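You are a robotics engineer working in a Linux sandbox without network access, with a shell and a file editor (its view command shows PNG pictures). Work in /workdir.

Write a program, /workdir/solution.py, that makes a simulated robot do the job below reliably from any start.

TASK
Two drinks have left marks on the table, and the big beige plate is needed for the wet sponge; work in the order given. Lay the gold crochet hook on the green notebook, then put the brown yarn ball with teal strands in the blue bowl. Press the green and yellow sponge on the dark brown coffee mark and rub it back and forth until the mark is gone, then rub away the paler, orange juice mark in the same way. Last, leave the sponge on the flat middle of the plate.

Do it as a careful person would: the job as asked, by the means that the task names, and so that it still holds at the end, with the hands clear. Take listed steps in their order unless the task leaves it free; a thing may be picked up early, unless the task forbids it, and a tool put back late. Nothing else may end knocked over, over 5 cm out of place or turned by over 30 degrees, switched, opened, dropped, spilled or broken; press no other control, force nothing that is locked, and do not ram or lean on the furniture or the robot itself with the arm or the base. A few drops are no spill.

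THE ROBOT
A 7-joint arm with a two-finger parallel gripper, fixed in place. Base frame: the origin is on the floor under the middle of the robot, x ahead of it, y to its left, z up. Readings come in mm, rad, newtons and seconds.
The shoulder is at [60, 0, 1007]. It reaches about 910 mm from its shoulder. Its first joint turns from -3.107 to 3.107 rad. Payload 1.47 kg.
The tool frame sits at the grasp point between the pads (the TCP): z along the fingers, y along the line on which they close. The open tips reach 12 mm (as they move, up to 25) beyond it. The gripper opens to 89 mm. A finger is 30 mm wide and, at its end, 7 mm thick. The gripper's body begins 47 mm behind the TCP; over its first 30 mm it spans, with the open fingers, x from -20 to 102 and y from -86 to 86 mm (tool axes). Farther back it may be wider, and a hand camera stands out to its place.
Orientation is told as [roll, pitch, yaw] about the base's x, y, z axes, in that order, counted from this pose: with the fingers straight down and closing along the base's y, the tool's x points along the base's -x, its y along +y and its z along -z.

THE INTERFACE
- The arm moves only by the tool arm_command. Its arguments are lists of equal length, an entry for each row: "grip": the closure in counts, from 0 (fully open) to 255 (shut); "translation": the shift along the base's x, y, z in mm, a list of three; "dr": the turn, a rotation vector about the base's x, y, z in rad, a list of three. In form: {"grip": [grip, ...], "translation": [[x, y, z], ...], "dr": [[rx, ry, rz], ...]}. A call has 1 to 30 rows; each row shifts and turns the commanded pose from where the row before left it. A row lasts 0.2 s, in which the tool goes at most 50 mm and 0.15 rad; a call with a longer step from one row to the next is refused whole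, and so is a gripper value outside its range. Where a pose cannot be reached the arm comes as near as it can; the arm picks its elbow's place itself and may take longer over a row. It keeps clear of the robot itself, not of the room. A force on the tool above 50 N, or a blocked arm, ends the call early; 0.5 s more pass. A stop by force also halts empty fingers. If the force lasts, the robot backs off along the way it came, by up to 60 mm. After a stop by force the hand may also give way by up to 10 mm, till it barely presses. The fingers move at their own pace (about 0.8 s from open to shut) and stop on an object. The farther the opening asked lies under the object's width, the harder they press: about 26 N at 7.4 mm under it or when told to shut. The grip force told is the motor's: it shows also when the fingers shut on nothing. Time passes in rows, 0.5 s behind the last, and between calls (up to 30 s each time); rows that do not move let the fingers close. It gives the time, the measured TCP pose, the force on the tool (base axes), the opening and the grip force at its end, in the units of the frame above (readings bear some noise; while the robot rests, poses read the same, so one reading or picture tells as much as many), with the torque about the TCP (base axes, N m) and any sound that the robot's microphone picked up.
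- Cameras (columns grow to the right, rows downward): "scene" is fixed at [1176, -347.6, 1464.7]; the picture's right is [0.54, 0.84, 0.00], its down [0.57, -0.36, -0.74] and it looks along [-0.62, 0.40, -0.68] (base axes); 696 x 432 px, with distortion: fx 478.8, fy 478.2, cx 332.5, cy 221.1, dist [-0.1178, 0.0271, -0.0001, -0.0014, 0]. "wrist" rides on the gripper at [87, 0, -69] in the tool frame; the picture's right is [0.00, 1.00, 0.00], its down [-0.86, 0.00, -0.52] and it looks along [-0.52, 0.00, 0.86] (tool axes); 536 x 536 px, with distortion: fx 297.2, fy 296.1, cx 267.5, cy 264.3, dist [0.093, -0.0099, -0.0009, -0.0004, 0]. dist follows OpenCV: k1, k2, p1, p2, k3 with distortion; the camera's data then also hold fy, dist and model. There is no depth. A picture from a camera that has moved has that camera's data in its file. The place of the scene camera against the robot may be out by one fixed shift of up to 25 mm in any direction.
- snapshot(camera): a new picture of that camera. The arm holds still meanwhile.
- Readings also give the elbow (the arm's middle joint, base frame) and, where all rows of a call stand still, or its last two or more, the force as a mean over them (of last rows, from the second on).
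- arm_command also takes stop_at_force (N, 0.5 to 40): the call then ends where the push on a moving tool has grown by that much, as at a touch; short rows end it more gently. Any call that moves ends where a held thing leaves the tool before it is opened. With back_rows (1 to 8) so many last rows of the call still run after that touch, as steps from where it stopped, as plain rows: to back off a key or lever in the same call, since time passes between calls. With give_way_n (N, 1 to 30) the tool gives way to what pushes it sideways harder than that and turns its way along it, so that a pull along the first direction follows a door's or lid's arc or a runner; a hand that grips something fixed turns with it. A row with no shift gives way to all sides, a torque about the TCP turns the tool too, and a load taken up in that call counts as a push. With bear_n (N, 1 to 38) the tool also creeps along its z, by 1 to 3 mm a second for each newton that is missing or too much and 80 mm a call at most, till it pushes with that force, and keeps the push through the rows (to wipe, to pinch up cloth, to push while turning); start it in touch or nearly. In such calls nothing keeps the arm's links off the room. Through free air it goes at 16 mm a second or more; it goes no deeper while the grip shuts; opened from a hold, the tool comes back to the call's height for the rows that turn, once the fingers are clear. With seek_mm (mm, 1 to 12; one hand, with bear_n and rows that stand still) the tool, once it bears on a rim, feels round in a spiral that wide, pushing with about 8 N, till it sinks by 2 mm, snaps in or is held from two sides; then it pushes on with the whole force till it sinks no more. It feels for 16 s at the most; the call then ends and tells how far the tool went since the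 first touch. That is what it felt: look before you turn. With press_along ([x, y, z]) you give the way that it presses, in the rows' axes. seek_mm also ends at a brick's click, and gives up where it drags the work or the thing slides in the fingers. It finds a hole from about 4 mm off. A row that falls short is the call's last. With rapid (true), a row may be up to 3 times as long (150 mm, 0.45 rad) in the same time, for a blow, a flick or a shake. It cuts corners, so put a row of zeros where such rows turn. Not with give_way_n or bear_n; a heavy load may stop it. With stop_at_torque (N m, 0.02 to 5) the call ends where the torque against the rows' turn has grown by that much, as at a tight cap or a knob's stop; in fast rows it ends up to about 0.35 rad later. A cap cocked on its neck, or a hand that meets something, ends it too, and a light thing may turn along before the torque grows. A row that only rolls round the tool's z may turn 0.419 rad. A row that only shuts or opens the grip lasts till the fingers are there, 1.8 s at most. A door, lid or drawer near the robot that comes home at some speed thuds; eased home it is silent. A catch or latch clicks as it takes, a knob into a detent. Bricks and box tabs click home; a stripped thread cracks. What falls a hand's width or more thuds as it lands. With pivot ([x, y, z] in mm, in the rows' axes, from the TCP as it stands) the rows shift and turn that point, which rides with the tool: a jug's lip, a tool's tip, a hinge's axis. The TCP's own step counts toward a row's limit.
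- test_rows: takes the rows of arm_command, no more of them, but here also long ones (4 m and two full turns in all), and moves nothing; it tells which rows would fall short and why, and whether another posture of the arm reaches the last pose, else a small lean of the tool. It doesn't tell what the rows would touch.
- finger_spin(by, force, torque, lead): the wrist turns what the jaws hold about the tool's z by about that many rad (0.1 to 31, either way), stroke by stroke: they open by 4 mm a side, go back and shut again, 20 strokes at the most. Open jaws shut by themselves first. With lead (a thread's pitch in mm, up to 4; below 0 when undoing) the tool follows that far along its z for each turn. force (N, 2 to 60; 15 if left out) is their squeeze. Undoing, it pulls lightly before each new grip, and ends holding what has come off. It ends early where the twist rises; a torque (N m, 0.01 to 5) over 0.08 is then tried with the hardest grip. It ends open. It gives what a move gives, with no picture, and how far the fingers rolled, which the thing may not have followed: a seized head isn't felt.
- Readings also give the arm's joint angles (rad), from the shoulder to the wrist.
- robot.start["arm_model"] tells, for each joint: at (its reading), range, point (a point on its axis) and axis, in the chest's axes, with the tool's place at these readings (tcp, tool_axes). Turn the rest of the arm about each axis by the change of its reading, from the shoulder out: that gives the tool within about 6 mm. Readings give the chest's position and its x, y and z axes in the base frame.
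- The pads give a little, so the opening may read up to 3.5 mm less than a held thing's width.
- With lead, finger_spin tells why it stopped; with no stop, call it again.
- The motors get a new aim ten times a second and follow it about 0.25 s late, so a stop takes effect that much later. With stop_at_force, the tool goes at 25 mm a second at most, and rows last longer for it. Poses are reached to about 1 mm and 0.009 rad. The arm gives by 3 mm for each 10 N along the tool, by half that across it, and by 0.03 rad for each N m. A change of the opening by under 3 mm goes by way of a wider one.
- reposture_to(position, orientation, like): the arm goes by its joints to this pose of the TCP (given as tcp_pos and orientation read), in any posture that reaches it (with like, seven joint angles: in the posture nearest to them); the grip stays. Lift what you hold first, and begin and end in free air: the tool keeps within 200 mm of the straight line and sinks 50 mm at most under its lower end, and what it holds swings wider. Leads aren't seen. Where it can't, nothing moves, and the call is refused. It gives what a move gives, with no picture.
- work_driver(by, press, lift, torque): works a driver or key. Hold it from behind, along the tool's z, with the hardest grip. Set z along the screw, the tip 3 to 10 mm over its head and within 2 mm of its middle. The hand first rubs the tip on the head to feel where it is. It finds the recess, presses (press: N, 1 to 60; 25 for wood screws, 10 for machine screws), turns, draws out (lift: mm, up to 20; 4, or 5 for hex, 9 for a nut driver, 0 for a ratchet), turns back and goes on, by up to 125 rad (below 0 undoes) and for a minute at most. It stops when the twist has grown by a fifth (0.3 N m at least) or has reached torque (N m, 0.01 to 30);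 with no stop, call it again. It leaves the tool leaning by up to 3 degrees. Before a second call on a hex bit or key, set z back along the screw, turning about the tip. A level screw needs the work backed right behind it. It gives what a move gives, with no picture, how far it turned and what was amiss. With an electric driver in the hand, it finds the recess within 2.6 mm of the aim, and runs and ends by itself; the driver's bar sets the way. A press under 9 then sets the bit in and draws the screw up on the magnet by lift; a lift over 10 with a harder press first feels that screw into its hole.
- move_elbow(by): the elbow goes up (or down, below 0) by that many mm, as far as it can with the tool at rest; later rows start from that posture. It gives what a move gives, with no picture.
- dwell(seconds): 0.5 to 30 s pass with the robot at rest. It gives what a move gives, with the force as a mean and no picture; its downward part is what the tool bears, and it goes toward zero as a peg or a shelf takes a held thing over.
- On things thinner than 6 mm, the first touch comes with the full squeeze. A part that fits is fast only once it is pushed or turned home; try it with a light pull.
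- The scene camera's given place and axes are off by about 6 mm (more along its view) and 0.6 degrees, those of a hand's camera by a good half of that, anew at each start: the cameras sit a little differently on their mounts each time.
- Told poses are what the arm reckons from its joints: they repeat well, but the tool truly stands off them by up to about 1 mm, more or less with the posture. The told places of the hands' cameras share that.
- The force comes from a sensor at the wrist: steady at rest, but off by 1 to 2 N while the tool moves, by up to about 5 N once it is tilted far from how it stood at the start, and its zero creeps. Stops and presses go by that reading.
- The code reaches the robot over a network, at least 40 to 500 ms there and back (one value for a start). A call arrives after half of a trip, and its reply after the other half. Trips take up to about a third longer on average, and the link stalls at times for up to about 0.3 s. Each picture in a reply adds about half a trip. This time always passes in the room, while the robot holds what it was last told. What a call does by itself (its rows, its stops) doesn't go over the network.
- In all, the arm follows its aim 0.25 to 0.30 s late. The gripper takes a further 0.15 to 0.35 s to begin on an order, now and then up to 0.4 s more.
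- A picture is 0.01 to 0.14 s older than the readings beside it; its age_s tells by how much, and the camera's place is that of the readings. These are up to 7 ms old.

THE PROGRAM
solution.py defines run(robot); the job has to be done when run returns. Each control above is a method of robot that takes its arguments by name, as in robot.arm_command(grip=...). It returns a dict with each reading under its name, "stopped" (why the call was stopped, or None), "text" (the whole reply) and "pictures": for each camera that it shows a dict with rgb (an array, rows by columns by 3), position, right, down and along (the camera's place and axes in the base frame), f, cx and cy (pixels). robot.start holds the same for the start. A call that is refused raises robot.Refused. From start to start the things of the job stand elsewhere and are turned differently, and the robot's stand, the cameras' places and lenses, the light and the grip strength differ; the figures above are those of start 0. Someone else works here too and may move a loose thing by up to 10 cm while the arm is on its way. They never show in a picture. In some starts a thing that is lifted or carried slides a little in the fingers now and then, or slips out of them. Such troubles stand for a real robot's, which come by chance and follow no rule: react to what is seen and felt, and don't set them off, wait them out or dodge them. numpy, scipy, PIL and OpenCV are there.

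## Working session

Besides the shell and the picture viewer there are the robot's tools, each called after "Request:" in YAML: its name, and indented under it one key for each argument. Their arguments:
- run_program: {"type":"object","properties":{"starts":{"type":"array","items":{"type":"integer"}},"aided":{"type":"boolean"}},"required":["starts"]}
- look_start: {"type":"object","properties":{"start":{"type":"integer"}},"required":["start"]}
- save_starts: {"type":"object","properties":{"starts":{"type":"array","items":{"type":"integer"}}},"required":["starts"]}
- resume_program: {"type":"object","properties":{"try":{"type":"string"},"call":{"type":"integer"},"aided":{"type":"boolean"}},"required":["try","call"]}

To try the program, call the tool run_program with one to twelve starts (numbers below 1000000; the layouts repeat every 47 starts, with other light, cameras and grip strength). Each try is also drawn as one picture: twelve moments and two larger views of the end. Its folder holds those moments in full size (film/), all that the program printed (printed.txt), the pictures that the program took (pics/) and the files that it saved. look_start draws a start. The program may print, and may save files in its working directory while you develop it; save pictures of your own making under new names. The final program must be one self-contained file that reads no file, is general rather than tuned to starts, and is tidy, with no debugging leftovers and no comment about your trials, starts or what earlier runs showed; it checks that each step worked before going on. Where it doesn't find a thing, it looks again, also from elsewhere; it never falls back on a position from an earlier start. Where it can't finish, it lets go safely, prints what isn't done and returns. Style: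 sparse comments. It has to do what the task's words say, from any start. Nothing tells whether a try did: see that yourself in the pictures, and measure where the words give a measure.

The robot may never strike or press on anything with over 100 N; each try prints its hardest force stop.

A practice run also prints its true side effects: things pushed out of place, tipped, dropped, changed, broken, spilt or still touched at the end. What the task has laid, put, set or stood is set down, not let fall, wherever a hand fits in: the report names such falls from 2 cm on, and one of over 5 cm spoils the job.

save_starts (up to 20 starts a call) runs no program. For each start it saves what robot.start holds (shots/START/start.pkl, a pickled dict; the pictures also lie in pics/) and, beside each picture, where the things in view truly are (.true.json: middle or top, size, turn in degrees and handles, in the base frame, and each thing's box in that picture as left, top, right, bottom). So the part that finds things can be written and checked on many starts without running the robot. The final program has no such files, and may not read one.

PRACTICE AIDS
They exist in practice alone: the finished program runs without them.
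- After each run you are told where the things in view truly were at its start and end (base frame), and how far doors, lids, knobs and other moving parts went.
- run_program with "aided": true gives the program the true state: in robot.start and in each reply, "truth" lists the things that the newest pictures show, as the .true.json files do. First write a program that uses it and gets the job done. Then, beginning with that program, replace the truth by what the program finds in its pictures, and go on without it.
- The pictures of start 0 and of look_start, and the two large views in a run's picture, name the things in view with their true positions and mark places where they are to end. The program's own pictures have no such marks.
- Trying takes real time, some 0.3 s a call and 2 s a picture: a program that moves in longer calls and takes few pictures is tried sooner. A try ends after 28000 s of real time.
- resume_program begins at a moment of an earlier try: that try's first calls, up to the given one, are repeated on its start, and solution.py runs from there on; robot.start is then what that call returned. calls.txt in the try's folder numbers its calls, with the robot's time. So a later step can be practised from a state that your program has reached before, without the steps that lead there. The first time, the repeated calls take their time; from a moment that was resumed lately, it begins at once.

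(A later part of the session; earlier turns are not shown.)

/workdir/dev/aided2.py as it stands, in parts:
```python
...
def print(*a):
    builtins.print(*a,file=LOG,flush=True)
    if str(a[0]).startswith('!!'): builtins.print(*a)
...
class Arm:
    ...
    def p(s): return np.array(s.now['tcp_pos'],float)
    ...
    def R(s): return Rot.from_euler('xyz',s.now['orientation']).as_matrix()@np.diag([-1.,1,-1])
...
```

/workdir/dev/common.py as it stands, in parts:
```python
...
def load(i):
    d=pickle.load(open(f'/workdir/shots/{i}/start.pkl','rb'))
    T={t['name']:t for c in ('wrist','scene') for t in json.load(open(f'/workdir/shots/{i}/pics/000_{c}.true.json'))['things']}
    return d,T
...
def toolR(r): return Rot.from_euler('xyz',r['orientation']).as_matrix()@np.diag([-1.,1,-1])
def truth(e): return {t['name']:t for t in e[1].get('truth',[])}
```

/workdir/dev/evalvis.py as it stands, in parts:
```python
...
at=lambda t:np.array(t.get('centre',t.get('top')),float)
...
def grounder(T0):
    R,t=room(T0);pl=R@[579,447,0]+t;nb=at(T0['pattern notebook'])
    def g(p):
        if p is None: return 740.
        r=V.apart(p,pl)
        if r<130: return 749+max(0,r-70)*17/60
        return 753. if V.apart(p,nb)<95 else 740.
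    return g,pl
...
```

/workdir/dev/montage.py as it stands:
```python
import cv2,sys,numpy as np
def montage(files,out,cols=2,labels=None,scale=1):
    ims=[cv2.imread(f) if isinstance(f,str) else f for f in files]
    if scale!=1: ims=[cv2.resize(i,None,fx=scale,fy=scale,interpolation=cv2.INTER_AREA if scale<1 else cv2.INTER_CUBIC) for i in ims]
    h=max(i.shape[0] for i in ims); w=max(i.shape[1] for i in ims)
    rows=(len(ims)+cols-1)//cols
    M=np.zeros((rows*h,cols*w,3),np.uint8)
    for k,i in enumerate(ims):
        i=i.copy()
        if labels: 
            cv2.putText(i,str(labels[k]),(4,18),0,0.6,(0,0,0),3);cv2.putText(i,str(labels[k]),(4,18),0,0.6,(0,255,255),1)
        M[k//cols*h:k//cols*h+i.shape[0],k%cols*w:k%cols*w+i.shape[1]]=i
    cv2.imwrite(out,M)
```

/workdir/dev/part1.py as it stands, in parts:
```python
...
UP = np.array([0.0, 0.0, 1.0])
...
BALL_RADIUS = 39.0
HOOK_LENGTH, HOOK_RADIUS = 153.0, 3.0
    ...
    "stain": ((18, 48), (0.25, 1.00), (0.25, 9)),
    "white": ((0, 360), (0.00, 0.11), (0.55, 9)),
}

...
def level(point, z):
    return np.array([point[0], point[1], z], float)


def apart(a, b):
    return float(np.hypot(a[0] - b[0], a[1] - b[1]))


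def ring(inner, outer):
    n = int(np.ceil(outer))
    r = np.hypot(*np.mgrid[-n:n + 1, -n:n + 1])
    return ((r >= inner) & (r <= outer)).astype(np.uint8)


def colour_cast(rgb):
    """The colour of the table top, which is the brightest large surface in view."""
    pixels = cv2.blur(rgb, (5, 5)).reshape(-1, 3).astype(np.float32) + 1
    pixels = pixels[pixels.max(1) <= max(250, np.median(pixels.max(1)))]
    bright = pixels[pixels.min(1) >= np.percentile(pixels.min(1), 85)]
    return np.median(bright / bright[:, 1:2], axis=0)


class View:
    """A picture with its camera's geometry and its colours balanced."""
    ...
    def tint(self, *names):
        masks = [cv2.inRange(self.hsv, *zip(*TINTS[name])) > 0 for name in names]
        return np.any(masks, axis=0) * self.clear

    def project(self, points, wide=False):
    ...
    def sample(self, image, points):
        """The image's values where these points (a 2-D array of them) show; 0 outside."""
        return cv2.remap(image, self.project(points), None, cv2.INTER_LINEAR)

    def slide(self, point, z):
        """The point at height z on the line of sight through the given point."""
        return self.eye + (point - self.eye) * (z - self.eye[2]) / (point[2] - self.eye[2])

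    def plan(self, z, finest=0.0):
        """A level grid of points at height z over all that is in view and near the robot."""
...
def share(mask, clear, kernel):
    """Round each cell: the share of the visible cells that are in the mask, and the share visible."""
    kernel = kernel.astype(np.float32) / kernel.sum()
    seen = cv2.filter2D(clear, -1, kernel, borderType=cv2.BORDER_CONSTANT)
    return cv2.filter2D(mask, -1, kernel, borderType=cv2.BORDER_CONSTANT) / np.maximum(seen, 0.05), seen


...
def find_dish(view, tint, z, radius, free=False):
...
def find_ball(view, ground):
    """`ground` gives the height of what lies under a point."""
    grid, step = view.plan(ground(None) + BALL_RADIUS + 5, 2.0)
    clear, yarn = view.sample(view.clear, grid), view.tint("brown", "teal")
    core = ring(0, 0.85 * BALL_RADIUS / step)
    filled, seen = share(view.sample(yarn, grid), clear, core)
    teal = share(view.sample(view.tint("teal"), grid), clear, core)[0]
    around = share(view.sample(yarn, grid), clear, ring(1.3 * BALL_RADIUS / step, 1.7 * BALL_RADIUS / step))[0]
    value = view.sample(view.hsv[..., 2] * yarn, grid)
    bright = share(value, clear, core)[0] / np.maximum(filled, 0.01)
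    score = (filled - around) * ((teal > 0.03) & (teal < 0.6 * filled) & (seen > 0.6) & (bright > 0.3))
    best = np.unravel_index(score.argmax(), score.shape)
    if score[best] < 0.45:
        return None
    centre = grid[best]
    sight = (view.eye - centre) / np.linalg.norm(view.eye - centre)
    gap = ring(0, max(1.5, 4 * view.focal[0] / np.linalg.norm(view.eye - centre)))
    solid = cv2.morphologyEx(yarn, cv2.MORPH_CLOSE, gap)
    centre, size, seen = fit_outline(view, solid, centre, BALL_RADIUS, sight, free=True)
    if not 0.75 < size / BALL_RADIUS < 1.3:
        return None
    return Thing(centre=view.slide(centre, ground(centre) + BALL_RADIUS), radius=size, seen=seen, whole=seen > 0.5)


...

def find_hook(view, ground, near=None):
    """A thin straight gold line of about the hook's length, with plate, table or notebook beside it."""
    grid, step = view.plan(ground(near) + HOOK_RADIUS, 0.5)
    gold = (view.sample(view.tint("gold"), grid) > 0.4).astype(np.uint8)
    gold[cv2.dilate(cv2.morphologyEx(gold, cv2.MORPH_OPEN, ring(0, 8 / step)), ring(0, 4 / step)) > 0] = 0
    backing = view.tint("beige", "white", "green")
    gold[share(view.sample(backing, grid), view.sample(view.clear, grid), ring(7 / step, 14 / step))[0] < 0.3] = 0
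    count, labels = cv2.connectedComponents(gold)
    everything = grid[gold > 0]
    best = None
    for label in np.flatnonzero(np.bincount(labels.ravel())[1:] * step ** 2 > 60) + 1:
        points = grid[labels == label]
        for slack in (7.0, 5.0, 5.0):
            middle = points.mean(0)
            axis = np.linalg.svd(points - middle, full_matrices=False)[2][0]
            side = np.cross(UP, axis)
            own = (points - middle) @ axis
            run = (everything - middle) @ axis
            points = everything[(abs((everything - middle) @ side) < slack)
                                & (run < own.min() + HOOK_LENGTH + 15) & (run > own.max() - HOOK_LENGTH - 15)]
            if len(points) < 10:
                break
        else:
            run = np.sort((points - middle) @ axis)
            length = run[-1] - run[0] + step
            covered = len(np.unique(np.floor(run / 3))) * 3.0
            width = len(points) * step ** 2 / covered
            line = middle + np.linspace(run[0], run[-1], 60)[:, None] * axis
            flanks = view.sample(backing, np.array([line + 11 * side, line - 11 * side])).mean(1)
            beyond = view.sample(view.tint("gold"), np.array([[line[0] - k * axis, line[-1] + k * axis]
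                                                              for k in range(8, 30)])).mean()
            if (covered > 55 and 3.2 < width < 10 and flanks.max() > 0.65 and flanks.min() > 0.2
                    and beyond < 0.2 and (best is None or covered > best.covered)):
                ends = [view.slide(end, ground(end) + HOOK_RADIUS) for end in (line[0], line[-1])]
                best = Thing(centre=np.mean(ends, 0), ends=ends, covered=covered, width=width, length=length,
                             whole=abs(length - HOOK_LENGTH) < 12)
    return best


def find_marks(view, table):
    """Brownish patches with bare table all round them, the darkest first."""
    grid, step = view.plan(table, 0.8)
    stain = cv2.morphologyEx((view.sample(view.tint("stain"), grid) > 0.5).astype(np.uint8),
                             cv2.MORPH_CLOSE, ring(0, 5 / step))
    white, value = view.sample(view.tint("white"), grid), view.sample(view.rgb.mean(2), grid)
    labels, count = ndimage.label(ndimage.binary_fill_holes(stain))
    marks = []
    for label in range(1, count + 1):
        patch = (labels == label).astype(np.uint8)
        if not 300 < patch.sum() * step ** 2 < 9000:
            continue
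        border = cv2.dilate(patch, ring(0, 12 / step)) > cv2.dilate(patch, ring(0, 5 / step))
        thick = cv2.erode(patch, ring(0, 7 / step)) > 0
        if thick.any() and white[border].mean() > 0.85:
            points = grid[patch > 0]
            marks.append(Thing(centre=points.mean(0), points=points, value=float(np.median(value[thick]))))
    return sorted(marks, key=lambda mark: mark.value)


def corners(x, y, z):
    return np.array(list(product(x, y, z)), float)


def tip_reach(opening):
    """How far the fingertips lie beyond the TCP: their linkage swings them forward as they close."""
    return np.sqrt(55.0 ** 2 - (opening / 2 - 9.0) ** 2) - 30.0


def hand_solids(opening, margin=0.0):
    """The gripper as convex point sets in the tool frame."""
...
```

View /workdir/viz/a.png

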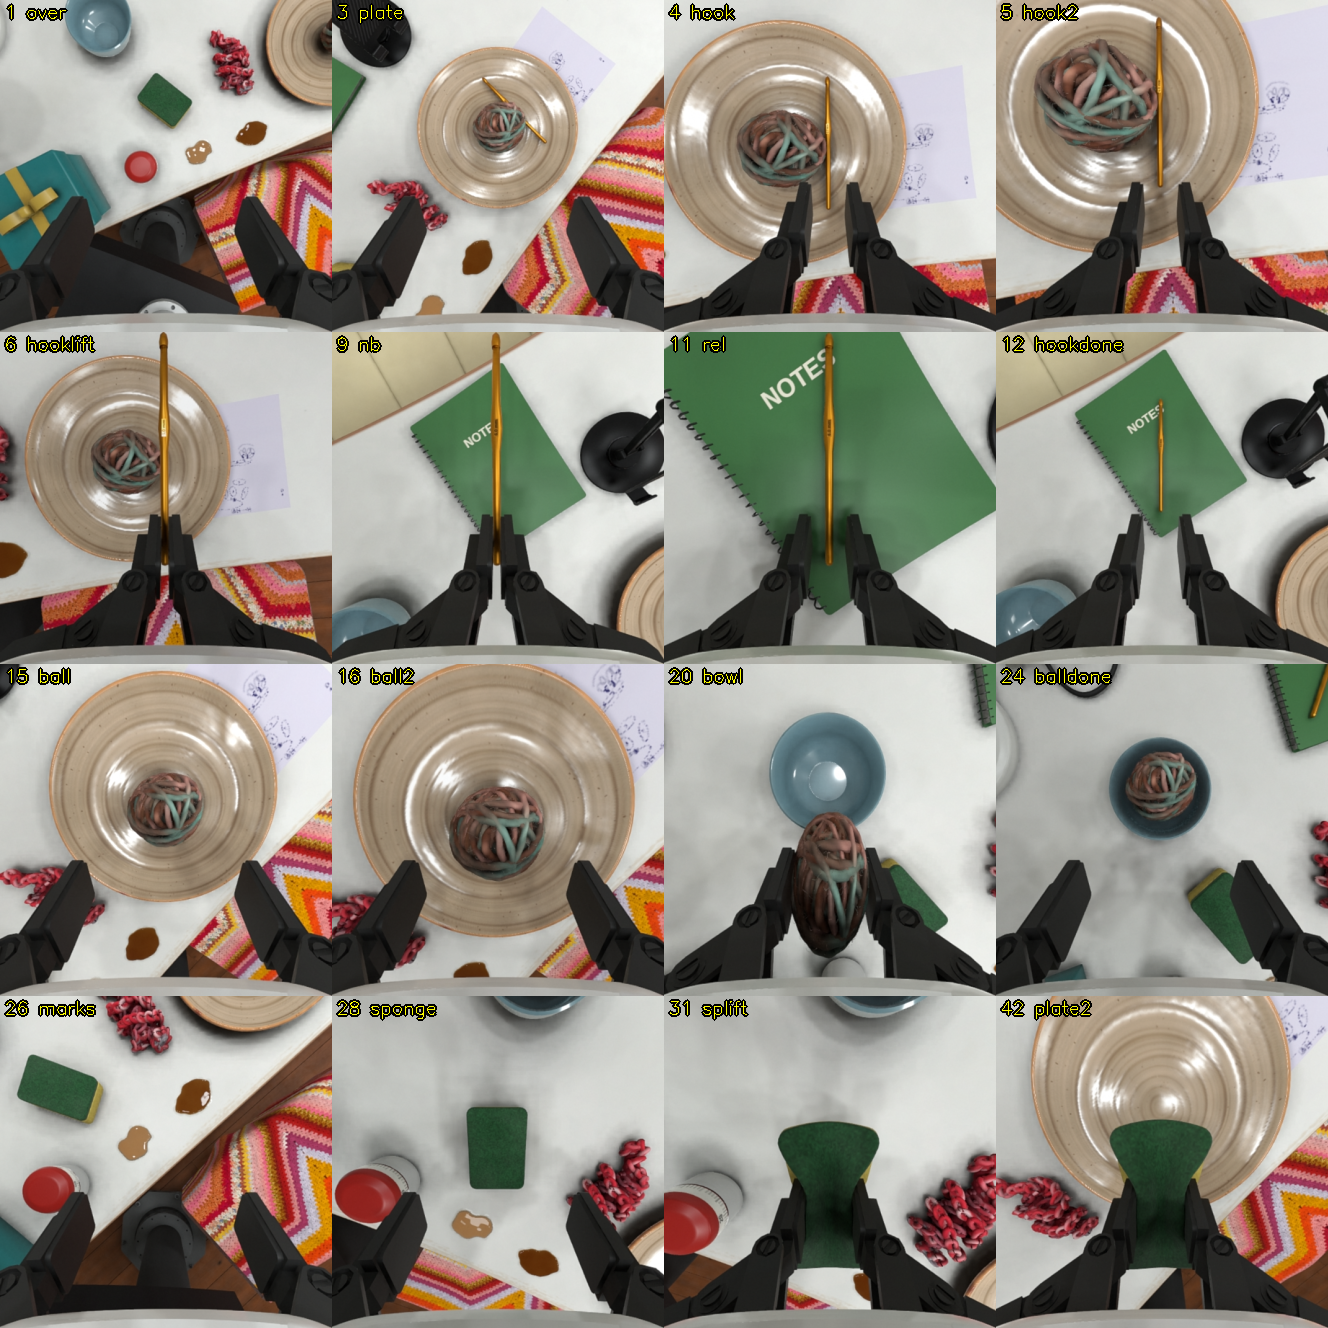

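```bash
cd /workdir && cat > dev/t1.py <<'EOF'
import sys;sys.path.insert(0,'dev')
from common import *
import part1 as V
print({tuple(np.round(load(i)[0]['chest position'],0)) for i in range(32)})
d=load(0)[0];print([k for k in d]);print(d['arm_model']['joints'][:2] if 'joints' in d['arm_model'] else d['arm_model'])
ims=[];lab=[]
for f in sorted(glob.glob('runs/00[78]*/log.pkl'))[:4]:
    L=pickle.load(open(f,'rb'))
    for n in ('ball2','hook'):
        e=[e for e in L if e[0]==n][0];R=toolR(e[2]);p=np.array(e[2]['tcp_pos']);w=e[2]['opening']
        v=V.View(e[1]['pictures']['wrist'])
        y,z=np.meshgrid(np.arange(-70,70,.25),np.arange(40,-15,-.25))
        P=np.dstack([np.full(y.shape,15.),y,z])@R.T+p
        im=np.clip(v.sample(v.rgb,P)[...,::-1]**.6*255,0,255).astype(np.uint8).copy()
        t=V.tip_reach(w)
        for s in(1,-1): cv2.rectangle(im,(int((70+s*w/2)*4),int((40-t)*4)),(int((70+s*(w/2+7))*4),int((40-t+20)*4)),(0,255,0),1)
        ims.append(im);lab.append(f'{f[9:-8]} {w}')
montage(ims,'viz/a.png',2,lab)
EOF
python dev/t1.py | cut -c1-900
```

```text
{(np.float64(-0.0), np.float64(-0.0), np.float64(1007.0))}
['stopped', 'text', 't', 'tcp_pos', 'orientation', 'ft_force', 'ft_torque', 'opening', 'grasp_force', 'joint angles', 'elbow', 'chest position', 'chest axes', 'pictures', 'arm_model']
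{'at': [-0.54175, -0.20473, -0.21764, 1.88042, -0.04311, 1.46067, 2.39145], 'range': [[-3.05433, 3.05433], [-2.02458, 2.05949], [-3.05433, 3.05433], [-0.05236, 3.15905], [-3.05433, 3.05433], [-1.65806, 3.10669], [-3.05433, 3.05433]], 'point': [[60.0, 0.0, 0.0], [60.0, 0.0, 0.0], [9.0, 30.7, 286.9], [46.1, -4.9, 297.3], [299.1, -245.2, 336.8], [299.1, -245.2, 336.8], [354.8, -297.0, 239.9]], 'axis': [[0.0, 0.0, 1.0], [0.5156, 0.8568, 0.0], [-0.1742, 0.1048, 0.9791], [0.6846, 0.7276, 0.0439], [0.7272, -0.6776, -0.1093], [0.6818, 0.7316, 0.001], [0.0011, 0.0003, -1.0]], 'slides': [False, False, False, False, False, False, False], 'tcp': [354.9, -297.0, 90.1], 'tool_axes': [[-1.0, 0.0, -0.0011], [0.0, 1.0, 0.0003], [0.0011, 0.0003, -1.0]]}
```

View /workdir/viz/a.png

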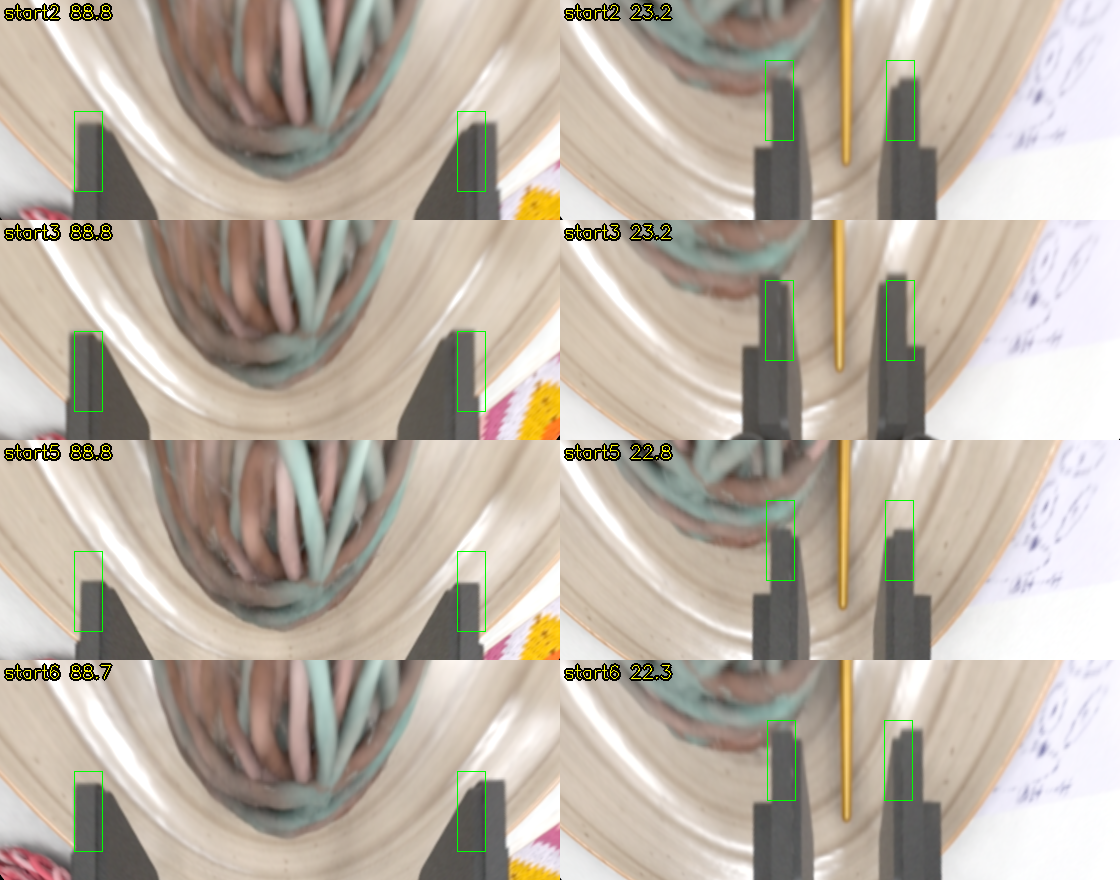

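```bash
cd /workdir && cat >> dev/part1.py <<'EOF'


def mount_error(view, tcp, axes, opening):
    """How far the hand camera sits off its told place (tool axes), judged by the fingertips' outer corners."""
    corner = np.array([15.0, opening / 2 + 7.0, tip_reach(opening) - 1.0])
    y, z = np.meshgrid(np.arange(-20, 20, 0.25), np.arange(-26, 26, 0.25))
    near = (abs(y) <= 4) & (abs(z) <= 7)
    finger = near & (y <= 0) & (z <= 0)
    kernel = (finger / finger.sum() - (near & ~finger) / (near & ~finger).sum())[near].reshape(57, 33)
    normals, sums = np.zeros((3, 3)), np.zeros(3)
    for mirror in ([1, 1, 1], [1, -1, 1]):
        points = ((corner + np.dstack([0 * y, y, z])) * mirror) @ axes.T + tcp
        dark = np.clip((0.4 - view.sample(view.hsv[..., 2], points)) / 0.2, 0, 1)
        score = cv2.filter2D(dark, -1, kernel)
        best = np.unravel_index(score.argmax(), score.shape)
        if score[best] < 0.8:
            return None
        sight = (points[best] - view.eye) @ axes
        across = np.eye(3) - np.outer(sight, sight) / (sight @ sight)
        normals += across
        sums += across @ (corner * mirror - (view.eye - tcp) @ axes)
    return np.linalg.solve(normals, sums)
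EOF
cat > dev/t2.py <<'EOF'
import sys;sys.path.insert(0,'dev')
from common import *
import part1 as V
from evalvis import grounder,at
np.set_printoptions(precision=1,suppress=True,linewidth=200)
A=[]
for f in sorted(glob.glob('runs/00[78]*/log.pkl')):
    L=pickle.load(open(f,'rb'));T0=truth(L[0]);g,pl=grounder(T0)
    cast=V.colour_cast([e for e in L if e[0]=='plate'][0][1]['pictures']['wrist']['rgb'])
    S=[];n=0;first=None
    for e in L:
        if 'wrist' in e[1]['pictures'] and e[2]['opening']>80:
            n+=1;v=V.View(e[1]['pictures']['wrist'],cast);s=V.mount_error(v,np.array(e[2]['tcp_pos']),toolR(e[2]),e[2]['opening'])
            if s is not None: S.append(s);first=first or e[0]
    S=np.array(S);m=np.median(S,0);out=[]
    for n_,fn in(('plate',0),('hook2',1),('bowl',2)):
        e=[e for e in L if e[0]==n_ and 'wrist' in e[1]['pictures']][0];R=toolR(e[2]);p=np.array(e[2]['tcp_pos']);w=e[2]['opening'];T=truth(e)
        H=V.hand_solids(w,4)+([V.corners((-42,42),(-w/2-3,w/2+3),(-25,50))] if fn==2 else [])
        v=V.View(e[1]['pictures']['wrist'],cast,R@m,[s@R.T+p for s in H])
        h=R[:,0]*[1,1,0];h/=np.linalg.norm(h);B=np.array([h,np.cross(V.UP,h)])
        if fn==0:
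            d=V.find_dish(v,'beige',766,130,True);z=v.eye[2]-(v.eye[2]-766)*130/d.radius;out+=[*B@(v.slide(d.centre,z)-pl),z-766]
        if fn==1:
            d=V.find_hook(v,g,at(T['crochet hook']));out+=[*B@(d.centre-at(T['crochet hook']))] if d else [np.nan]*2
        if fn==2:
            d=V.find_dish(v,'blue',790,57);out+=[*B@(d.centre-at(T['bead bowl']))]
    print(f[9:-8],len(S),n,first,m,abs(S-m).max(0),np.array(out));A.append(out)
print(np.nanmean(A,0),np.nanstd(A,0))
EOF
python dev/t2.py
```

```text
start2 11 13 over [-0.3 -1.5  3.1] [0.5 0.7 0.6] [ 0.7  1.  -0.2 -0.8  0.7  0.3  1.1]
start3 11 13 start [ 1.6  2.1 -2.3] [0.9 1.6 0.8] [ 1.   0.8  0.1  0.7 -0.1  2.3 -0.1]
start5 12 13 start [ 2.7 -0.2  3.9] [1.8 1.8 2.5] [-0.2 -1.4 -0.7 -1.3 -0.9  0.5 -1.2]
start6 11 13 start [-2.7 -1.6  5. ] [1.2 1.  0.4] [-0.7  0.5 -2.1 -3.1 -0.6 -0.8 -0.6]
start12 11 13 start [-2.4  1.  -0.1] [1.2 1.2 1.4] [ 1.5  2.7 -0.3 -0.1 -0.4  0.7  0.4]
start14 4 13 start [-4.9  0.6  1.7] [1.3 0.7 0.3] [ 0.8  0.3  0.3 -1.3 -1.1  0.7 -0.9]
start16 10 13 plate [ 6.   0.8 -3.5] [0.7 0.8 0.7] [-0.7  0.8 -1.1 -1.1 -0.6  1.1 -1. ]
start19 12 13 start [ 0.2 -0.5  5.8] [1.9 1.3 1.4] [ 0.2  0.3 -0.1 -0.3  0.3  1.2  0.8]
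start21 12 13 start [ 3.4 -3.4 -5.1] [0.9 1.  0.8] [ 0.9  0.  -0.1 -0.9 -0.1  0.8  0.3]
start22 12 13 start [-0.  -2.3  6.8] [2.2 0.5 2. ] [-0.8  0.1 -1.  -1.2 -0.8  0.9 -1.1]
start23 12 13 start [-0.9  2.8  5. ] [0.9 1.5 0.8] [-1.4  1.8 -1.6 -1.7 -0.1 -0.9  0.1]
start8 12 13 start [ 2.6 -0.5 -2. ] [0.6 2.2 0.7] [ 1.1 -0.  -0.5 -1.8 -1.1  0.1 -0.8]
[ 0.2  0.6 -0.6 -1.1 -0.4  0.6 -0.3] [0.9 1.  0.7 0.9 0.5 0.8 0.7]
```

```bash
cd /workdir && python - <<'EOF'
import re
s=open('dev/part1.py').read()
s=s.replace("np.clip((0.4 - view.sample(view.hsv[..., 2], points)) / 0.2, 0, 1)","np.clip((0.5 - view.sample(view.hsv[..., 2], points)) / 0.2, 0, 1)")
a=s.index('def find_hook');b=s.index('def find_marks')
s=s[:a]+'''def find_hook(view, ground, near=None):
    """A thin straight gold line, no longer than the hook, with plate, table, notebook or yarn on both sides."""
    grid, step = view.plan(ground(near) + HOOK_RADIUS, 0.5)
    tinted, backing = view.tint("gold"), view.tint("beige", "pale", "green", "blue")
    gold = (view.sample(tinted, grid) > 0.4).astype(np.uint8)
    gold[cv2.dilate(cv2.morphologyEx(gold, cv2.MORPH_OPEN, ring(0, 8 / step)), ring(0, 4 / step)) > 0] = 0
    hue, saturation, _ = view.sample(view.rgb_hsv, grid).transpose(2, 0, 1)
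    labels = cv2.connectedComponents(gold)[1]
    pieces = [label for label in np.flatnonzero(np.bincount(labels.ravel())[1:] * step ** 2 > 25) + 1
              if 32 < np.median(hue[labels == label]) < 45 and np.percentile(saturation[labels == label], 80) > 0.66]
    everything = grid[np.isin(labels, pieces)]
    best = None
    for label in pieces:
        points = grid[labels == label]
        for slack in (9.0, 5.0, 5.0):
            middle = points.mean(0)
            axis = np.linalg.svd(points - middle, full_matrices=False)[2][0]
            side = np.cross(UP, axis)
            own, run = (points - middle) @ axis, (everything - middle) @ axis
            points = everything[(abs((everything - middle) @ side) < slack)
                                & (run < own.min() + HOOK_LENGTH + 15) & (run > own.max() - HOOK_LENGTH - 15)]
            if len(points) < 10:
                break
        else:
            run = (points - middle) @ axis
            stations = np.unique(np.round(run / 3)) * 3
            covered, length = 3.0 * len(stations), np.ptp(run) + step
            line = middle + stations[:, None] * axis
            flanks = np.array([line + k * side for k in (-17, -10, 10, 17)])
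            bare = view.sample(backing, flanks).mean(1)
            known = view.sample(np.maximum(backing, view.tint("brown", "teal", "dark")), flanks)
            ends = [middle + run.min() * axis, middle + run.max() * axis]
            beyond = view.sample(tinted, np.array([[ends[0] - k * axis, ends[1] + k * axis] for k in range(8, 30)]))
            if (covered > 45 and 3.0 < len(points) * step ** 2 / covered < 10 and beyond.mean() < 0.2
                    and max(bare[:2].mean(), bare[2:].mean()) > 0.7 and bare.min() > 0.2
                    and (best is None or covered > best.covered)):
                ends = [view.slide(end, ground(end) + HOOK_RADIUS) for end in ends]
                best = Thing(centre=np.mean(ends, 0), ends=ends, covered=covered, length=length,
                             angle=np.arctan2(axis[1], axis[0]), whole=abs(length - HOOK_LENGTH) < 10)
    return best


'''.replace("view.rgb_hsv","view.hsv").replace('''            known = view.sample(np.maximum(backing, view.tint("brown", "teal", "dark")), flanks)\n''','')+s[b:]
s=s.replace('''    "white": ((0, 360), (0.00, 0.11), (0.55, 9)),''','''    "white": ((0, 360), (0.00, 0.11), (0.55, 9)),
    "pale": ((0, 360), (0.00, 0.20), (0.45, 9)),''')
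open('dev/part1.py','w').write(s)
EOF
cat > dev/evalhook.py <<'EOF'
import sys;sys.path.insert(0,'/workdir/dev')
from common import *
import part1 as V
from evalvis import grounder,at
from collections import defaultdict
from multiprocessing import Pool
def calib(L,cast):
    S=[V.mount_error(V.View(e[1]['pictures']['wrist'],cast),np.array(e[2]['tcp_pos']),toolR(e[2]),e[2]['opening']) for e in L if 'wrist' in e[1]['pictures'] and e[2]['opening']>80]
    return np.median([s for s in S if s is not None],0),sum(s is not None for s in S)
def wview(e,cast,m,held=None):
    R=toolR(e[2]);p=np.array(e[2]['tcp_pos']);w=e[2]['opening'];S=V.hand_solids(w,3)
    if held=='ball': S.append(V.corners((-42,42),(-w/2-3,w/2+3),(-25,50)))
    if held=='sponge': S.append(V.corners((-60,62),(-38,38),(-8,55)))
    return V.View(e[1]['pictures']['wrist'],cast,R@m,[s@R.T+p for s in S])
def one(f):
    L=pickle.load(open(f,'rb'));T0=truth(L[0]);g,pl=grounder(T0);s=f.split('start')[1].split('/')[0]
    cast=V.colour_cast([e for e in L if e[0]=='plate'][0][1]['pictures']['wrist']['rgb']);m,n=calib(L,cast);out=[];hk=at(T0['crochet hook'])
    for k,e in enumerate(L):
        T=truth(e)
        if 'crochet hook' in T: hk=at(T['crochet hook'])
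        if e[0] in('mark','hooklift','nb0','nb','nb2','rel') or hk[2]>770: continue
        if 'wrist' in e[1]['pictures']: v=wview(e,cast,m);c='w'
        else:
            v=V.View(e[1]['pictures']['scene']);p=V.find_dish(v,'beige',766,130);v=V.View(e[1]['pictures']['scene'],shift=V.level(pl-p.centre,0) if p else 0);c='s'
        h=V.find_hook(v,g,hk);out.append((c+e[0],f'{s}.{k}',None if h is None else (V.apart(h.centre,hk),h.whole,h.length)))
    return out
def scene(i):
    d,T=load(i);v=V.View(d['pictures']['scene']);g,pl=grounder(T);p=V.find_dish(v,'beige',766,130)
    v=V.View(d['pictures']['scene'],shift=V.level(pl-p.centre,0));h=V.find_hook(v,g,pl);b=V.find_ball(v,g)
    return [('S',i,None if h is None else (V.apart(h.centre,at(T['crochet hook'])),h.whole,h.length)),('Sball',i,None if b is None else (V.apart(b.centre,at(T['yarn ball'])),b.whole,b.radius))]
if __name__=='__main__':
    with Pool(6) as P: R=sum(P.map(one,sorted(glob.glob('/workdir/runs/00[78]*/log.pkl'))),[])+sum(P.map(scene,range(32)),[])
    E=defaultdict(list)
    for n,t,x in R: E[n].append((t,x))
    for n,v in E.items():
        f=[(t,x) for t,x in v if x];w=[x for t,x in f if x[1]]
        if f: print(n,len(v),'found',len(f),'whole',len(w),'maxerr whole %.1f'%max([x[0] for x in w]+[0]),'FALSE',[(t,int(x[0]),int(x[2])) for t,x in f if x[0]>70][:6],'miss',[t for t,x in v if not x or not x[1]][:8] if n in('whook','whook2','wplate','whookdone','wlost') else '')
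EOF
nproc; time python dev/evalhook.py
```

```text
2
wstart 12 found 4 whole 0 maxerr whole 0.0 FALSE [] miss 
sover 12 found 3 whole 2 maxerr whole 3.7 FALSE [] miss 
wplate 12 found 12 whole 1 maxerr whole 1.3 FALSE [] miss ['2.3', '3.3', '5.3', '6.3', '12.3', '16.3', '19.3', '21.3']
whook 16 found 16 whole 16 maxerr whole 2.5 FALSE [] miss []
whook2 16 found 16 whole 15 maxerr whole 3.5 FALSE [] miss ['22.14']
wlost 4 found 4 whole 4 maxerr whole 1.9 FALSE [] miss []
whookdone 12 found 12 whole 12 maxerr whole 2.1 FALSE [] miss []
wbowl 12 found 1 whole 0 maxerr whole 0.0 FALSE [] miss 
wbowl2 12 found 1 whole 0 maxerr whole 0.0 FALSE [] miss 
wballdone 12 found 3 whole 1 maxerr whole 0.3 FALSE [] miss 
wend 12 found 1 whole 1 maxerr whole 471.9 FALSE [('19.44', 471, 148)] miss 
S 32 found 8 whole 7 maxerr whole 5.2 FALSE [] miss 
Sball 32 found 32 whole 32 maxerr whole 628.4 FALSE [(17, 628, 39)] miss 
real	0m47.416s
user	1m23.493s
sys	0m9.176s
```

```bash
cd /workdir && cat > dev/t3.py <<'EOF'
import sys;sys.path.insert(0,'dev')
from evalhook import *
ims=[];lab=[]
for s,k in(('19',44),('2',3),('12',3),('22',14),('16',3)):
    f=glob.glob(f'runs/00[78]_start{s}/log.pkl')[0];L=pickle.load(open(f,'rb'));g,pl=grounder(truth(L[0]))
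    cast=V.colour_cast([e for e in L if e[0]=='plate'][0][1]['pictures']['wrist']['rgb']);m,n=calib(L,cast)
    e=L[k];v=wview(e,cast,m);h=V.find_hook(v,g,pl);im=e[1]['pictures']['wrist']['rgb'][...,::-1].copy()
    for q in v.project(np.array(h.ends)): cv2.circle(im,tuple(int(x) for x in q),6,(255,0,255),1)
    ims.append(im);lab.append(f'{s}.{k} {h.length:.0f} {h.covered} cal{n}')
d,T=load(17);v=V.View(d['pictures']['scene']);g,pl=grounder(T);b=V.find_ball(v,g);im=d['pictures']['scene']['rgb'][...,::-1].copy();q=v.project(b.centre[None])[0];cv2.circle(im,tuple(int(x) for x in q),20,(255,0,255),2)
ims.append(cv2.resize(im,(536,333)));lab.append('17')
montage(ims,'viz/a.png',3,lab,0.75)
EOF
python dev/t3.py
```

```text
(no output)
```

View /workdir/viz/a.png

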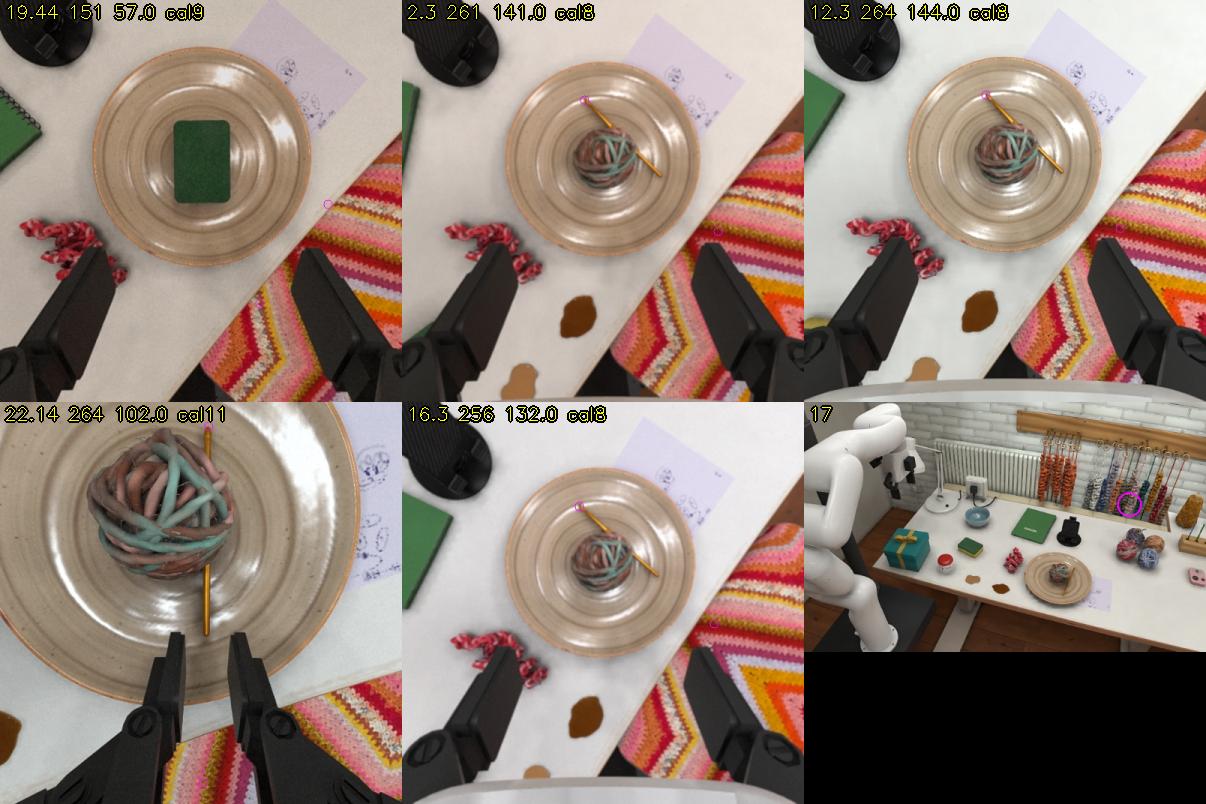

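```bash
cd /workdir && python - <<'EOF'
s=open('dev/part1.py').read()
s=s.replace("""        dark = np.clip((0.5 - view.sample(view.hsv[..., 2], points)) / 0.2, 0, 1)
""","""        value = view.sample(view.hsv[..., 2], points)
        dark = np.clip((np.percentile(value, 15) + 0.22 - value) / 0.15, 0, 1)
""")
a=s.index('def find_hook');b=s.index('def find_marks')
s=s[:a]+'''def find_hook(view, ground, near=None):
    """A thin straight gold line, no longer than the hook, which the ball may hide in part."""
    grid, step = view.plan(ground(near) + HOOK_RADIUS, 0.5)
    gold = (view.sample(view.tint("gold"), grid) > 0.4).astype(np.uint8)
    gold[cv2.dilate(cv2.morphologyEx(gold, cv2.MORPH_OPEN, ring(0, 8 / step)), ring(0, 4 / step)) > 0] = 0
    backing = view.sample(view.tint(*BACKINGS), grid)
    bare = share(backing, view.sample(view.clear, grid), ring(8 / step, 20 / step))[0]
    hue, saturation, _ = view.sample(view.hsv, grid).transpose(2, 0, 1)
    labels = cv2.connectedComponents(gold)[1]
    masks = (labels == label + 1 for label in np.flatnonzero(np.bincount(labels.ravel())[1:] * step ** 2 > 25))
    pieces = [grid[mask] for mask in masks if 32 < np.median(hue[mask]) < 45
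              and np.percentile(saturation[mask], 80) > 0.64 and np.percentile(bare[mask], 75) > 0.6]
    best = None
    for points in pieces:
        for other in [points] + sorted((p for p in pieces if p is not points), key=len, reverse=True):
            both = points if other is points else np.r_[points, other]
            middle = both.mean(0)
            axis = np.linalg.svd(both - middle, full_matrices=False)[2][0]
            run, across = (both - middle) @ axis, (both - middle) @ np.cross(UP, axis)
            if np.ptp(run) > HOOK_LENGTH + 12 or np.percentile(abs(across), 95) > 5:
                continue
            points, covered = both, 3.0 * len(np.unique(np.round(run / 3)))
            if covered > (best.covered if best else 45) and len(both) * step ** 2 / covered > 3:
                ends = [middle + run.min() * axis, middle + run.max() * axis]
                ends = [view.slide(end, ground(end) + HOOK_RADIUS) for end in ends]
                best = Thing(centre=np.mean(ends, 0), ends=ends, covered=covered, angle=np.arctan2(axis[1], axis[0]),
                             length=np.ptp(run), whole=apart(*ends) > HOOK_LENGTH - 10)
    return best


'''+s[b:]
s=s.replace('''    "pale": ((0, 360), (0.00, 0.20), (0.45, 9)),
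}''','''    "pale": ((0, 360), (0.00, 0.20), (0.45, 9)),
}
BACKINGS = ("pale", "beige", "green", "blue")''')
s=s.replace('''    around = share(view.sample(yarn, grid), clear, ring(1.3 * BALL_RADIUS / step, 1.7 * BALL_RADIUS / step))[0]
''','''    halo = ring(1.3 * BALL_RADIUS / step, 1.7 * BALL_RADIUS / step)
    around = share(view.sample(yarn, grid), clear, halo)[0]
    bare = share(view.sample(view.tint(*BACKINGS), grid), clear, halo)[0]
''').replace("(seen > 0.6) & (bright > 0.3))","(seen > 0.6) & (bright > 0.3) & (bare > 0.55))")
open('dev/part1.py','w').write(s)
EOF
sed -i "s/Pool(6)/Pool(2)/; s/out.append((c+e\[0\],f'{s}.{k}',None if h is None else (V.apart(h.centre,hk),h.whole,h.length)))/out.append((c+e[0],f'{s}.{k}',None if h is None else (V.apart(h.centre,hk),h.whole,h.length)))\n        if e[0] in('plate','ball0','ball','ball2','hook','hook2','balldone','end','marks','over','hookdone','lost','sponge0'):\n            b=V.find_ball(v,g);bt=at(T.get('yarn ball',T0['yarn ball']));out.append(('ball '+c+e[0],f'{s}.{k}',None if b is None else (V.apart(b.centre,bt),b.whole,b.radius)))/; s/m,n=calib(L,cast);out=\[\]/m,n=calib(L,cast);print(n,end=' ',flush=True);out=[]/" dev/evalhook.py; time python dev/evalhook.py
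```

```text
4 9 10 11 11 9 5 11 12 10 5 12 wstart 12 found 4 whole 0 maxerr whole 0.0 FALSE [] miss 
ball wover 12 found 6 whole 0 maxerr whole 0.0 FALSE [] miss 
sover 12 found 5 whole 4 maxerr whole 8.9 FALSE [] miss 
ball sover 12 found 12 whole 12 maxerr whole 10.2 FALSE [] miss 
wplate 12 found 12 whole 12 maxerr whole 3.4 FALSE [] miss []
ball wplate 12 found 12 whole 12 maxerr whole 2.8 FALSE [] miss 
whook 16 found 16 whole 16 maxerr whole 2.5 FALSE [] miss []
ball whook 16 found 15 whole 15 maxerr whole 4.3 FALSE [] miss 
whook2 16 found 16 whole 16 maxerr whole 3.4 FALSE [] miss []
ball whook2 16 found 15 whole 15 maxerr whole 5.1 FALSE [] miss 
ball slost 4 found 4 whole 4 maxerr whole 10.4 FALSE [] miss 
wlost 4 found 4 whole 4 maxerr whole 2.1 FALSE [] miss []
ball wlost 4 found 3 whole 3 maxerr whole 2.1 FALSE [] miss 
whookdone 12 found 12 whole 12 maxerr whole 2.2 FALSE [] miss []
ball shookdone 12 found 12 whole 12 maxerr whole 8.6 FALSE [] miss 
ball wball0 12 found 12 whole 12 maxerr whole 2.8 FALSE [] miss 
ball wball 12 found 12 whole 12 maxerr whole 1.9 FALSE [] miss 
wball2 12 found 3 whole 1 maxerr whole 466.5 FALSE [('5.16', 466, 143), ('6.16', 565, 44), ('19.16', 447, 47)] miss 
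ball wball2 12 found 12 whole 12 maxerr whole 2.3 FALSE [] miss 
wbowl 12 found 1 whole 0 maxerr whole 0.0 FALSE [] miss 
wbowl2 12 found 1 whole 0 maxerr whole 0.0 FALSE [] miss 
wballdone 12 found 5 whole 1 maxerr whole 0.2 FALSE [] miss 
ball wballdone 12 found 12 whole 12 maxerr whole 2.4 FALSE [] miss 
ball sballdone 12 found 12 whole 12 maxerr whole 27.4 FALSE [] miss 
wmarks 12 found 1 whole 0 maxerr whole 0.0 FALSE [('3.26', 679, 50)] miss 
ball wsponge0 12 found 10 whole 3 maxerr whole 8.1 FALSE [] miss 
wsponge 12 found 1 whole 0 maxerr whole 0.0 FALSE [('5.28', 534, 72)] miss 
ball send 12 found 12 whole 12 maxerr whole 31.3 FALSE [] miss 
S 32 found 15 whole 14 maxerr whole 9.3 FALSE [] miss 
Sball 32 found 32 whole 32 maxerr whole 10.8 FALSE [] miss 
real	1m22.045s
user	2m20.275s
sys	0m16.387s
```

```bash
cd /workdir && cat > dev/t3.py <<'EOF'
import sys;sys.path.insert(0,'dev')
from evalhook import *
ims=[];lab=[]
for s,k in(('5',16),('6',16),('3',26),('5',28)):
    f=glob.glob(f'runs/00[78]_start{s}/log.pkl')[0];L=pickle.load(open(f,'rb'));g,pl=grounder(truth(L[0]))
    cast=V.colour_cast([e for e in L if e[0]=='plate'][0][1]['pictures']['wrist']['rgb']);m,n=calib(L,cast)
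    e=L[k];v=wview(e,cast,m);h=V.find_hook(v,g,at(truth(L[0])['pattern notebook']));im=e[1]['pictures']['wrist']['rgb'][...,::-1].copy()
    for q in v.project(np.array(h.ends)): cv2.circle(im,tuple(int(x) for x in q),9,(255,0,255),2)
    ims.append(im);lab.append(f'{s}.{k} {h.length:.0f} {h.covered} cal{n}')
montage(ims,'viz/a.png',4,lab,0.6)
EOF
python dev/t3.py
sed 's/if score\[best\] < 0.8:/print("%.2f"%score[best],end=" ")\n        if score[best] < 0.0:/' dev/part1.py > /tmp/p1.py; cat > dev/t4.py <<'EOF'
import sys;sys.path.insert(0,'dev');sys.path.insert(0,'/tmp')
from common import *
import p1 as V
np.set_printoptions(precision=1,suppress=True,linewidth=200)
for s in('2','14'):
    L=pickle.load(open(glob.glob(f'runs/00[78]_start{s}/log.pkl')[0],'rb'))
    cast=V.colour_cast([e for e in L if e[0]=='plate'][0][1]['pictures']['wrist']['rgb'])
    for e in L:
        if 'wrist' in e[1]['pictures'] and e[2]['opening']>80:
            print(V.mount_error(V.View(e[1]['pictures']['wrist'],cast),np.array(e[2]['tcp_pos']),toolR(e[2]),e[2]['opening']),end='|')
    print()
EOF
python dev/t4.py
```

```text
0.95 0.82 [-6.4  5.9 15. ]|0.98 0.93 [-0.7 -0.9  3.4]|0.97 0.71 [-2.6  1.7 13.6]|0.97 0.76 [-0.7 -1.7  3.1]|0.97 0.91 [-0.3 -1.5  2.7]|0.97 0.97 [-0.9 -1.6  3.2]|0.83 0.75 [ 9.3 11.2  1.8]|0.98 0.98 [-0.5 -0.8  3.4]|0.98 0.97 [-0.9 -1.1  3.4]|0.98 0.98 [-0.5 -1.6  3.4]|0.97 0.97 [-1.2 -1.3  3.3]|0.97 0.97 [-1.  -2.1  2.6]|0.97 0.76 [-0.9 -1.6  3.3]|
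0.97 0.97 [-3.9  1.4  2.2]|0.97 0.95 [-5.   0.3  1.8]|0.96 0.82 [-4.9  0.4  1.6]|0.95 0.82 [-6.   1.2  1.9]|0.97 0.90 [-5.5  0.5  1.9]|0.97 0.97 [-4.7  0.4  1.8]|0.73 0.67 [-7.  -3.6 13.1]|0.79 0.97 [-5.2  0.1  2. ]|0.96 0.96 [-5.4  0.8  1.7]|0.97 0.97 [-5.2  0.5  1.6]|0.97 0.97 [-5.4  1.2  2.2]|0.97 0.95 [-5.6  0.6  1.6]|0.96 0.87 [-5.8  0.6  2.4]|
```

View /workdir/viz/a.png

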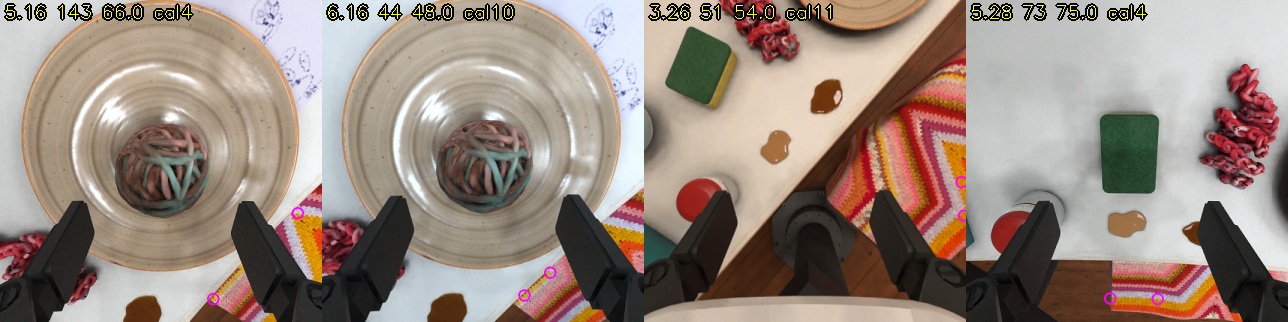

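```bash
cd /workdir && python - <<'EOF'
s=open('dev/part1.py').read()
s=s.replace("ring(8 / step, 20 / step))[0]","ring(8 / step, 30 / step))[0]").replace("np.percentile(bare[mask], 75) > 0.6]","np.percentile(bare[mask], 80) > 0.7]")
a=s.index('def mount_error')
s=s[:a]+'''def fingertip_sights(view, tcp, axes, opening):
    """For each fingertip that stands out: the line of sight to its outer corner, and where that corner
    truly is from the camera's told place (tool axes)."""
    corner = np.array([15.0, opening / 2 + 7.0, tip_reach(opening) - 1.0])
    y, z = np.meshgrid(np.arange(-20, 20, 0.25), np.arange(-26, 26, 0.25))
    patch = (abs(y) <= 4) & (abs(z) <= 7)
    finger, beside = patch & (y <= 0) & (z <= 0), patch & ((y > 0) | (z > 0))
    kernel = (finger / finger.sum() - beside / beside.sum())[patch].reshape(57, 33)
    for mirror in ([1, 1, 1], [1, -1, 1]):
        points = ((corner + np.dstack([0 * y, y, z])) * mirror) @ axes.T + tcp
        value = view.sample(view.hsv[..., 2], points)
        score = cv2.filter2D(np.clip((np.percentile(value, 15) + 0.22 - value) / 0.15, 0, 1), -1, kernel)
        if score.max() > 0.88:
            sight = (points.reshape(-1, 3)[score.argmax()] - view.eye) @ axes
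            yield sight / np.linalg.norm(sight), corner * mirror - (view.eye - tcp) @ axes


def mount_error(sights):
    """The shift of the hand camera (tool axes) that brings these lines of sight through their corners."""
    normal, total = 0.01 * np.eye(3), np.zeros(3)
    for sight, corner in sights:
        across = np.eye(3) - np.outer(sight, sight)
        normal, total = normal + across, total + across @ corner
    return np.linalg.solve(normal, total)
'''
open('dev/part1.py','w').write(s)
s=open('dev/evalhook.py').read()
a=s.index('def calib');b=s.index('def wview')
s=s[:a]+'''def calib(L,cast):
    S=[x for e in L if 'wrist' in e[1]['pictures'] and e[0] in('start','over','plate','hook','hook2','ball0') for x in V.fingertip_sights(V.View(e[1]['pictures']['wrist'],cast),np.array(e[2]['tcp_pos']),toolR(e[2]),e[2]['opening'])]
    return V.mount_error(S),len(S)
'''+s[b:]
open('dev/evalhook.py','w').write(s)
EOF
cat > dev/t5.py <<'EOF'
import sys;sys.path.insert(0,'dev')
from evalhook import *
np.set_printoptions(precision=1,suppress=True,linewidth=200)
rows=[]
for s in('2','6','14','19','22'):
    f=glob.glob(f'runs/00[78]_start{s}/log.pkl')[0];L=pickle.load(open(f,'rb'))
    cast=V.colour_cast([e for e in L if e[0]=='plate'][0][1]['pictures']['wrist']['rgb']);m,n=calib(L,cast);print(s,m,n)
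    M=V.find_marks(wview([e for e in L if e[0]=='marks'][0],cast,m),740)
    E=[e for e in L if e[0]=='mark'];r1=[];r2=[]
    for k,e in enumerate(E[:10]):
        c=M[k*2//len(E)].centre;v=wview(e,cast,m,'sponge')
        x,y=np.meshgrid(np.arange(-65,65.),np.arange(-65,65.));P=np.dstack([x,-y,0*x])+c
        rgb=v.sample(v.rgb,P);cl=v.sample(v.clear,P)
        ch=cv2.GaussianBlur((rgb[...,0]-rgb[...,2])/(rgb[...,1]+.05),(0,0),1.5);ch-=np.median(ch[cl>.5])
        r1.append((np.clip(rgb[...,::-1],0,1)*255*(.5+.5*cl[...,None])).astype(np.uint8));r2.append(np.repeat(np.clip(100+ch*1500,0,255).astype(np.uint8)[...,None],3,2))
    rows+=r1+[r1[0]*0]*(10-len(r1))+r2+[r1[0]*0]*(10-len(r1))
montage(rows,'viz/a.png',10)
EOF
python dev/t5.py
```

```text
2 [-2.6  1.6 13.3] 11
6 [-3.7  0.3  9.8] 10
14 [-5.   1.7  7.6] 10
19 [-1.1  1.5  9.9] 4
22 [-2.6  0.1 14.9] 8
```

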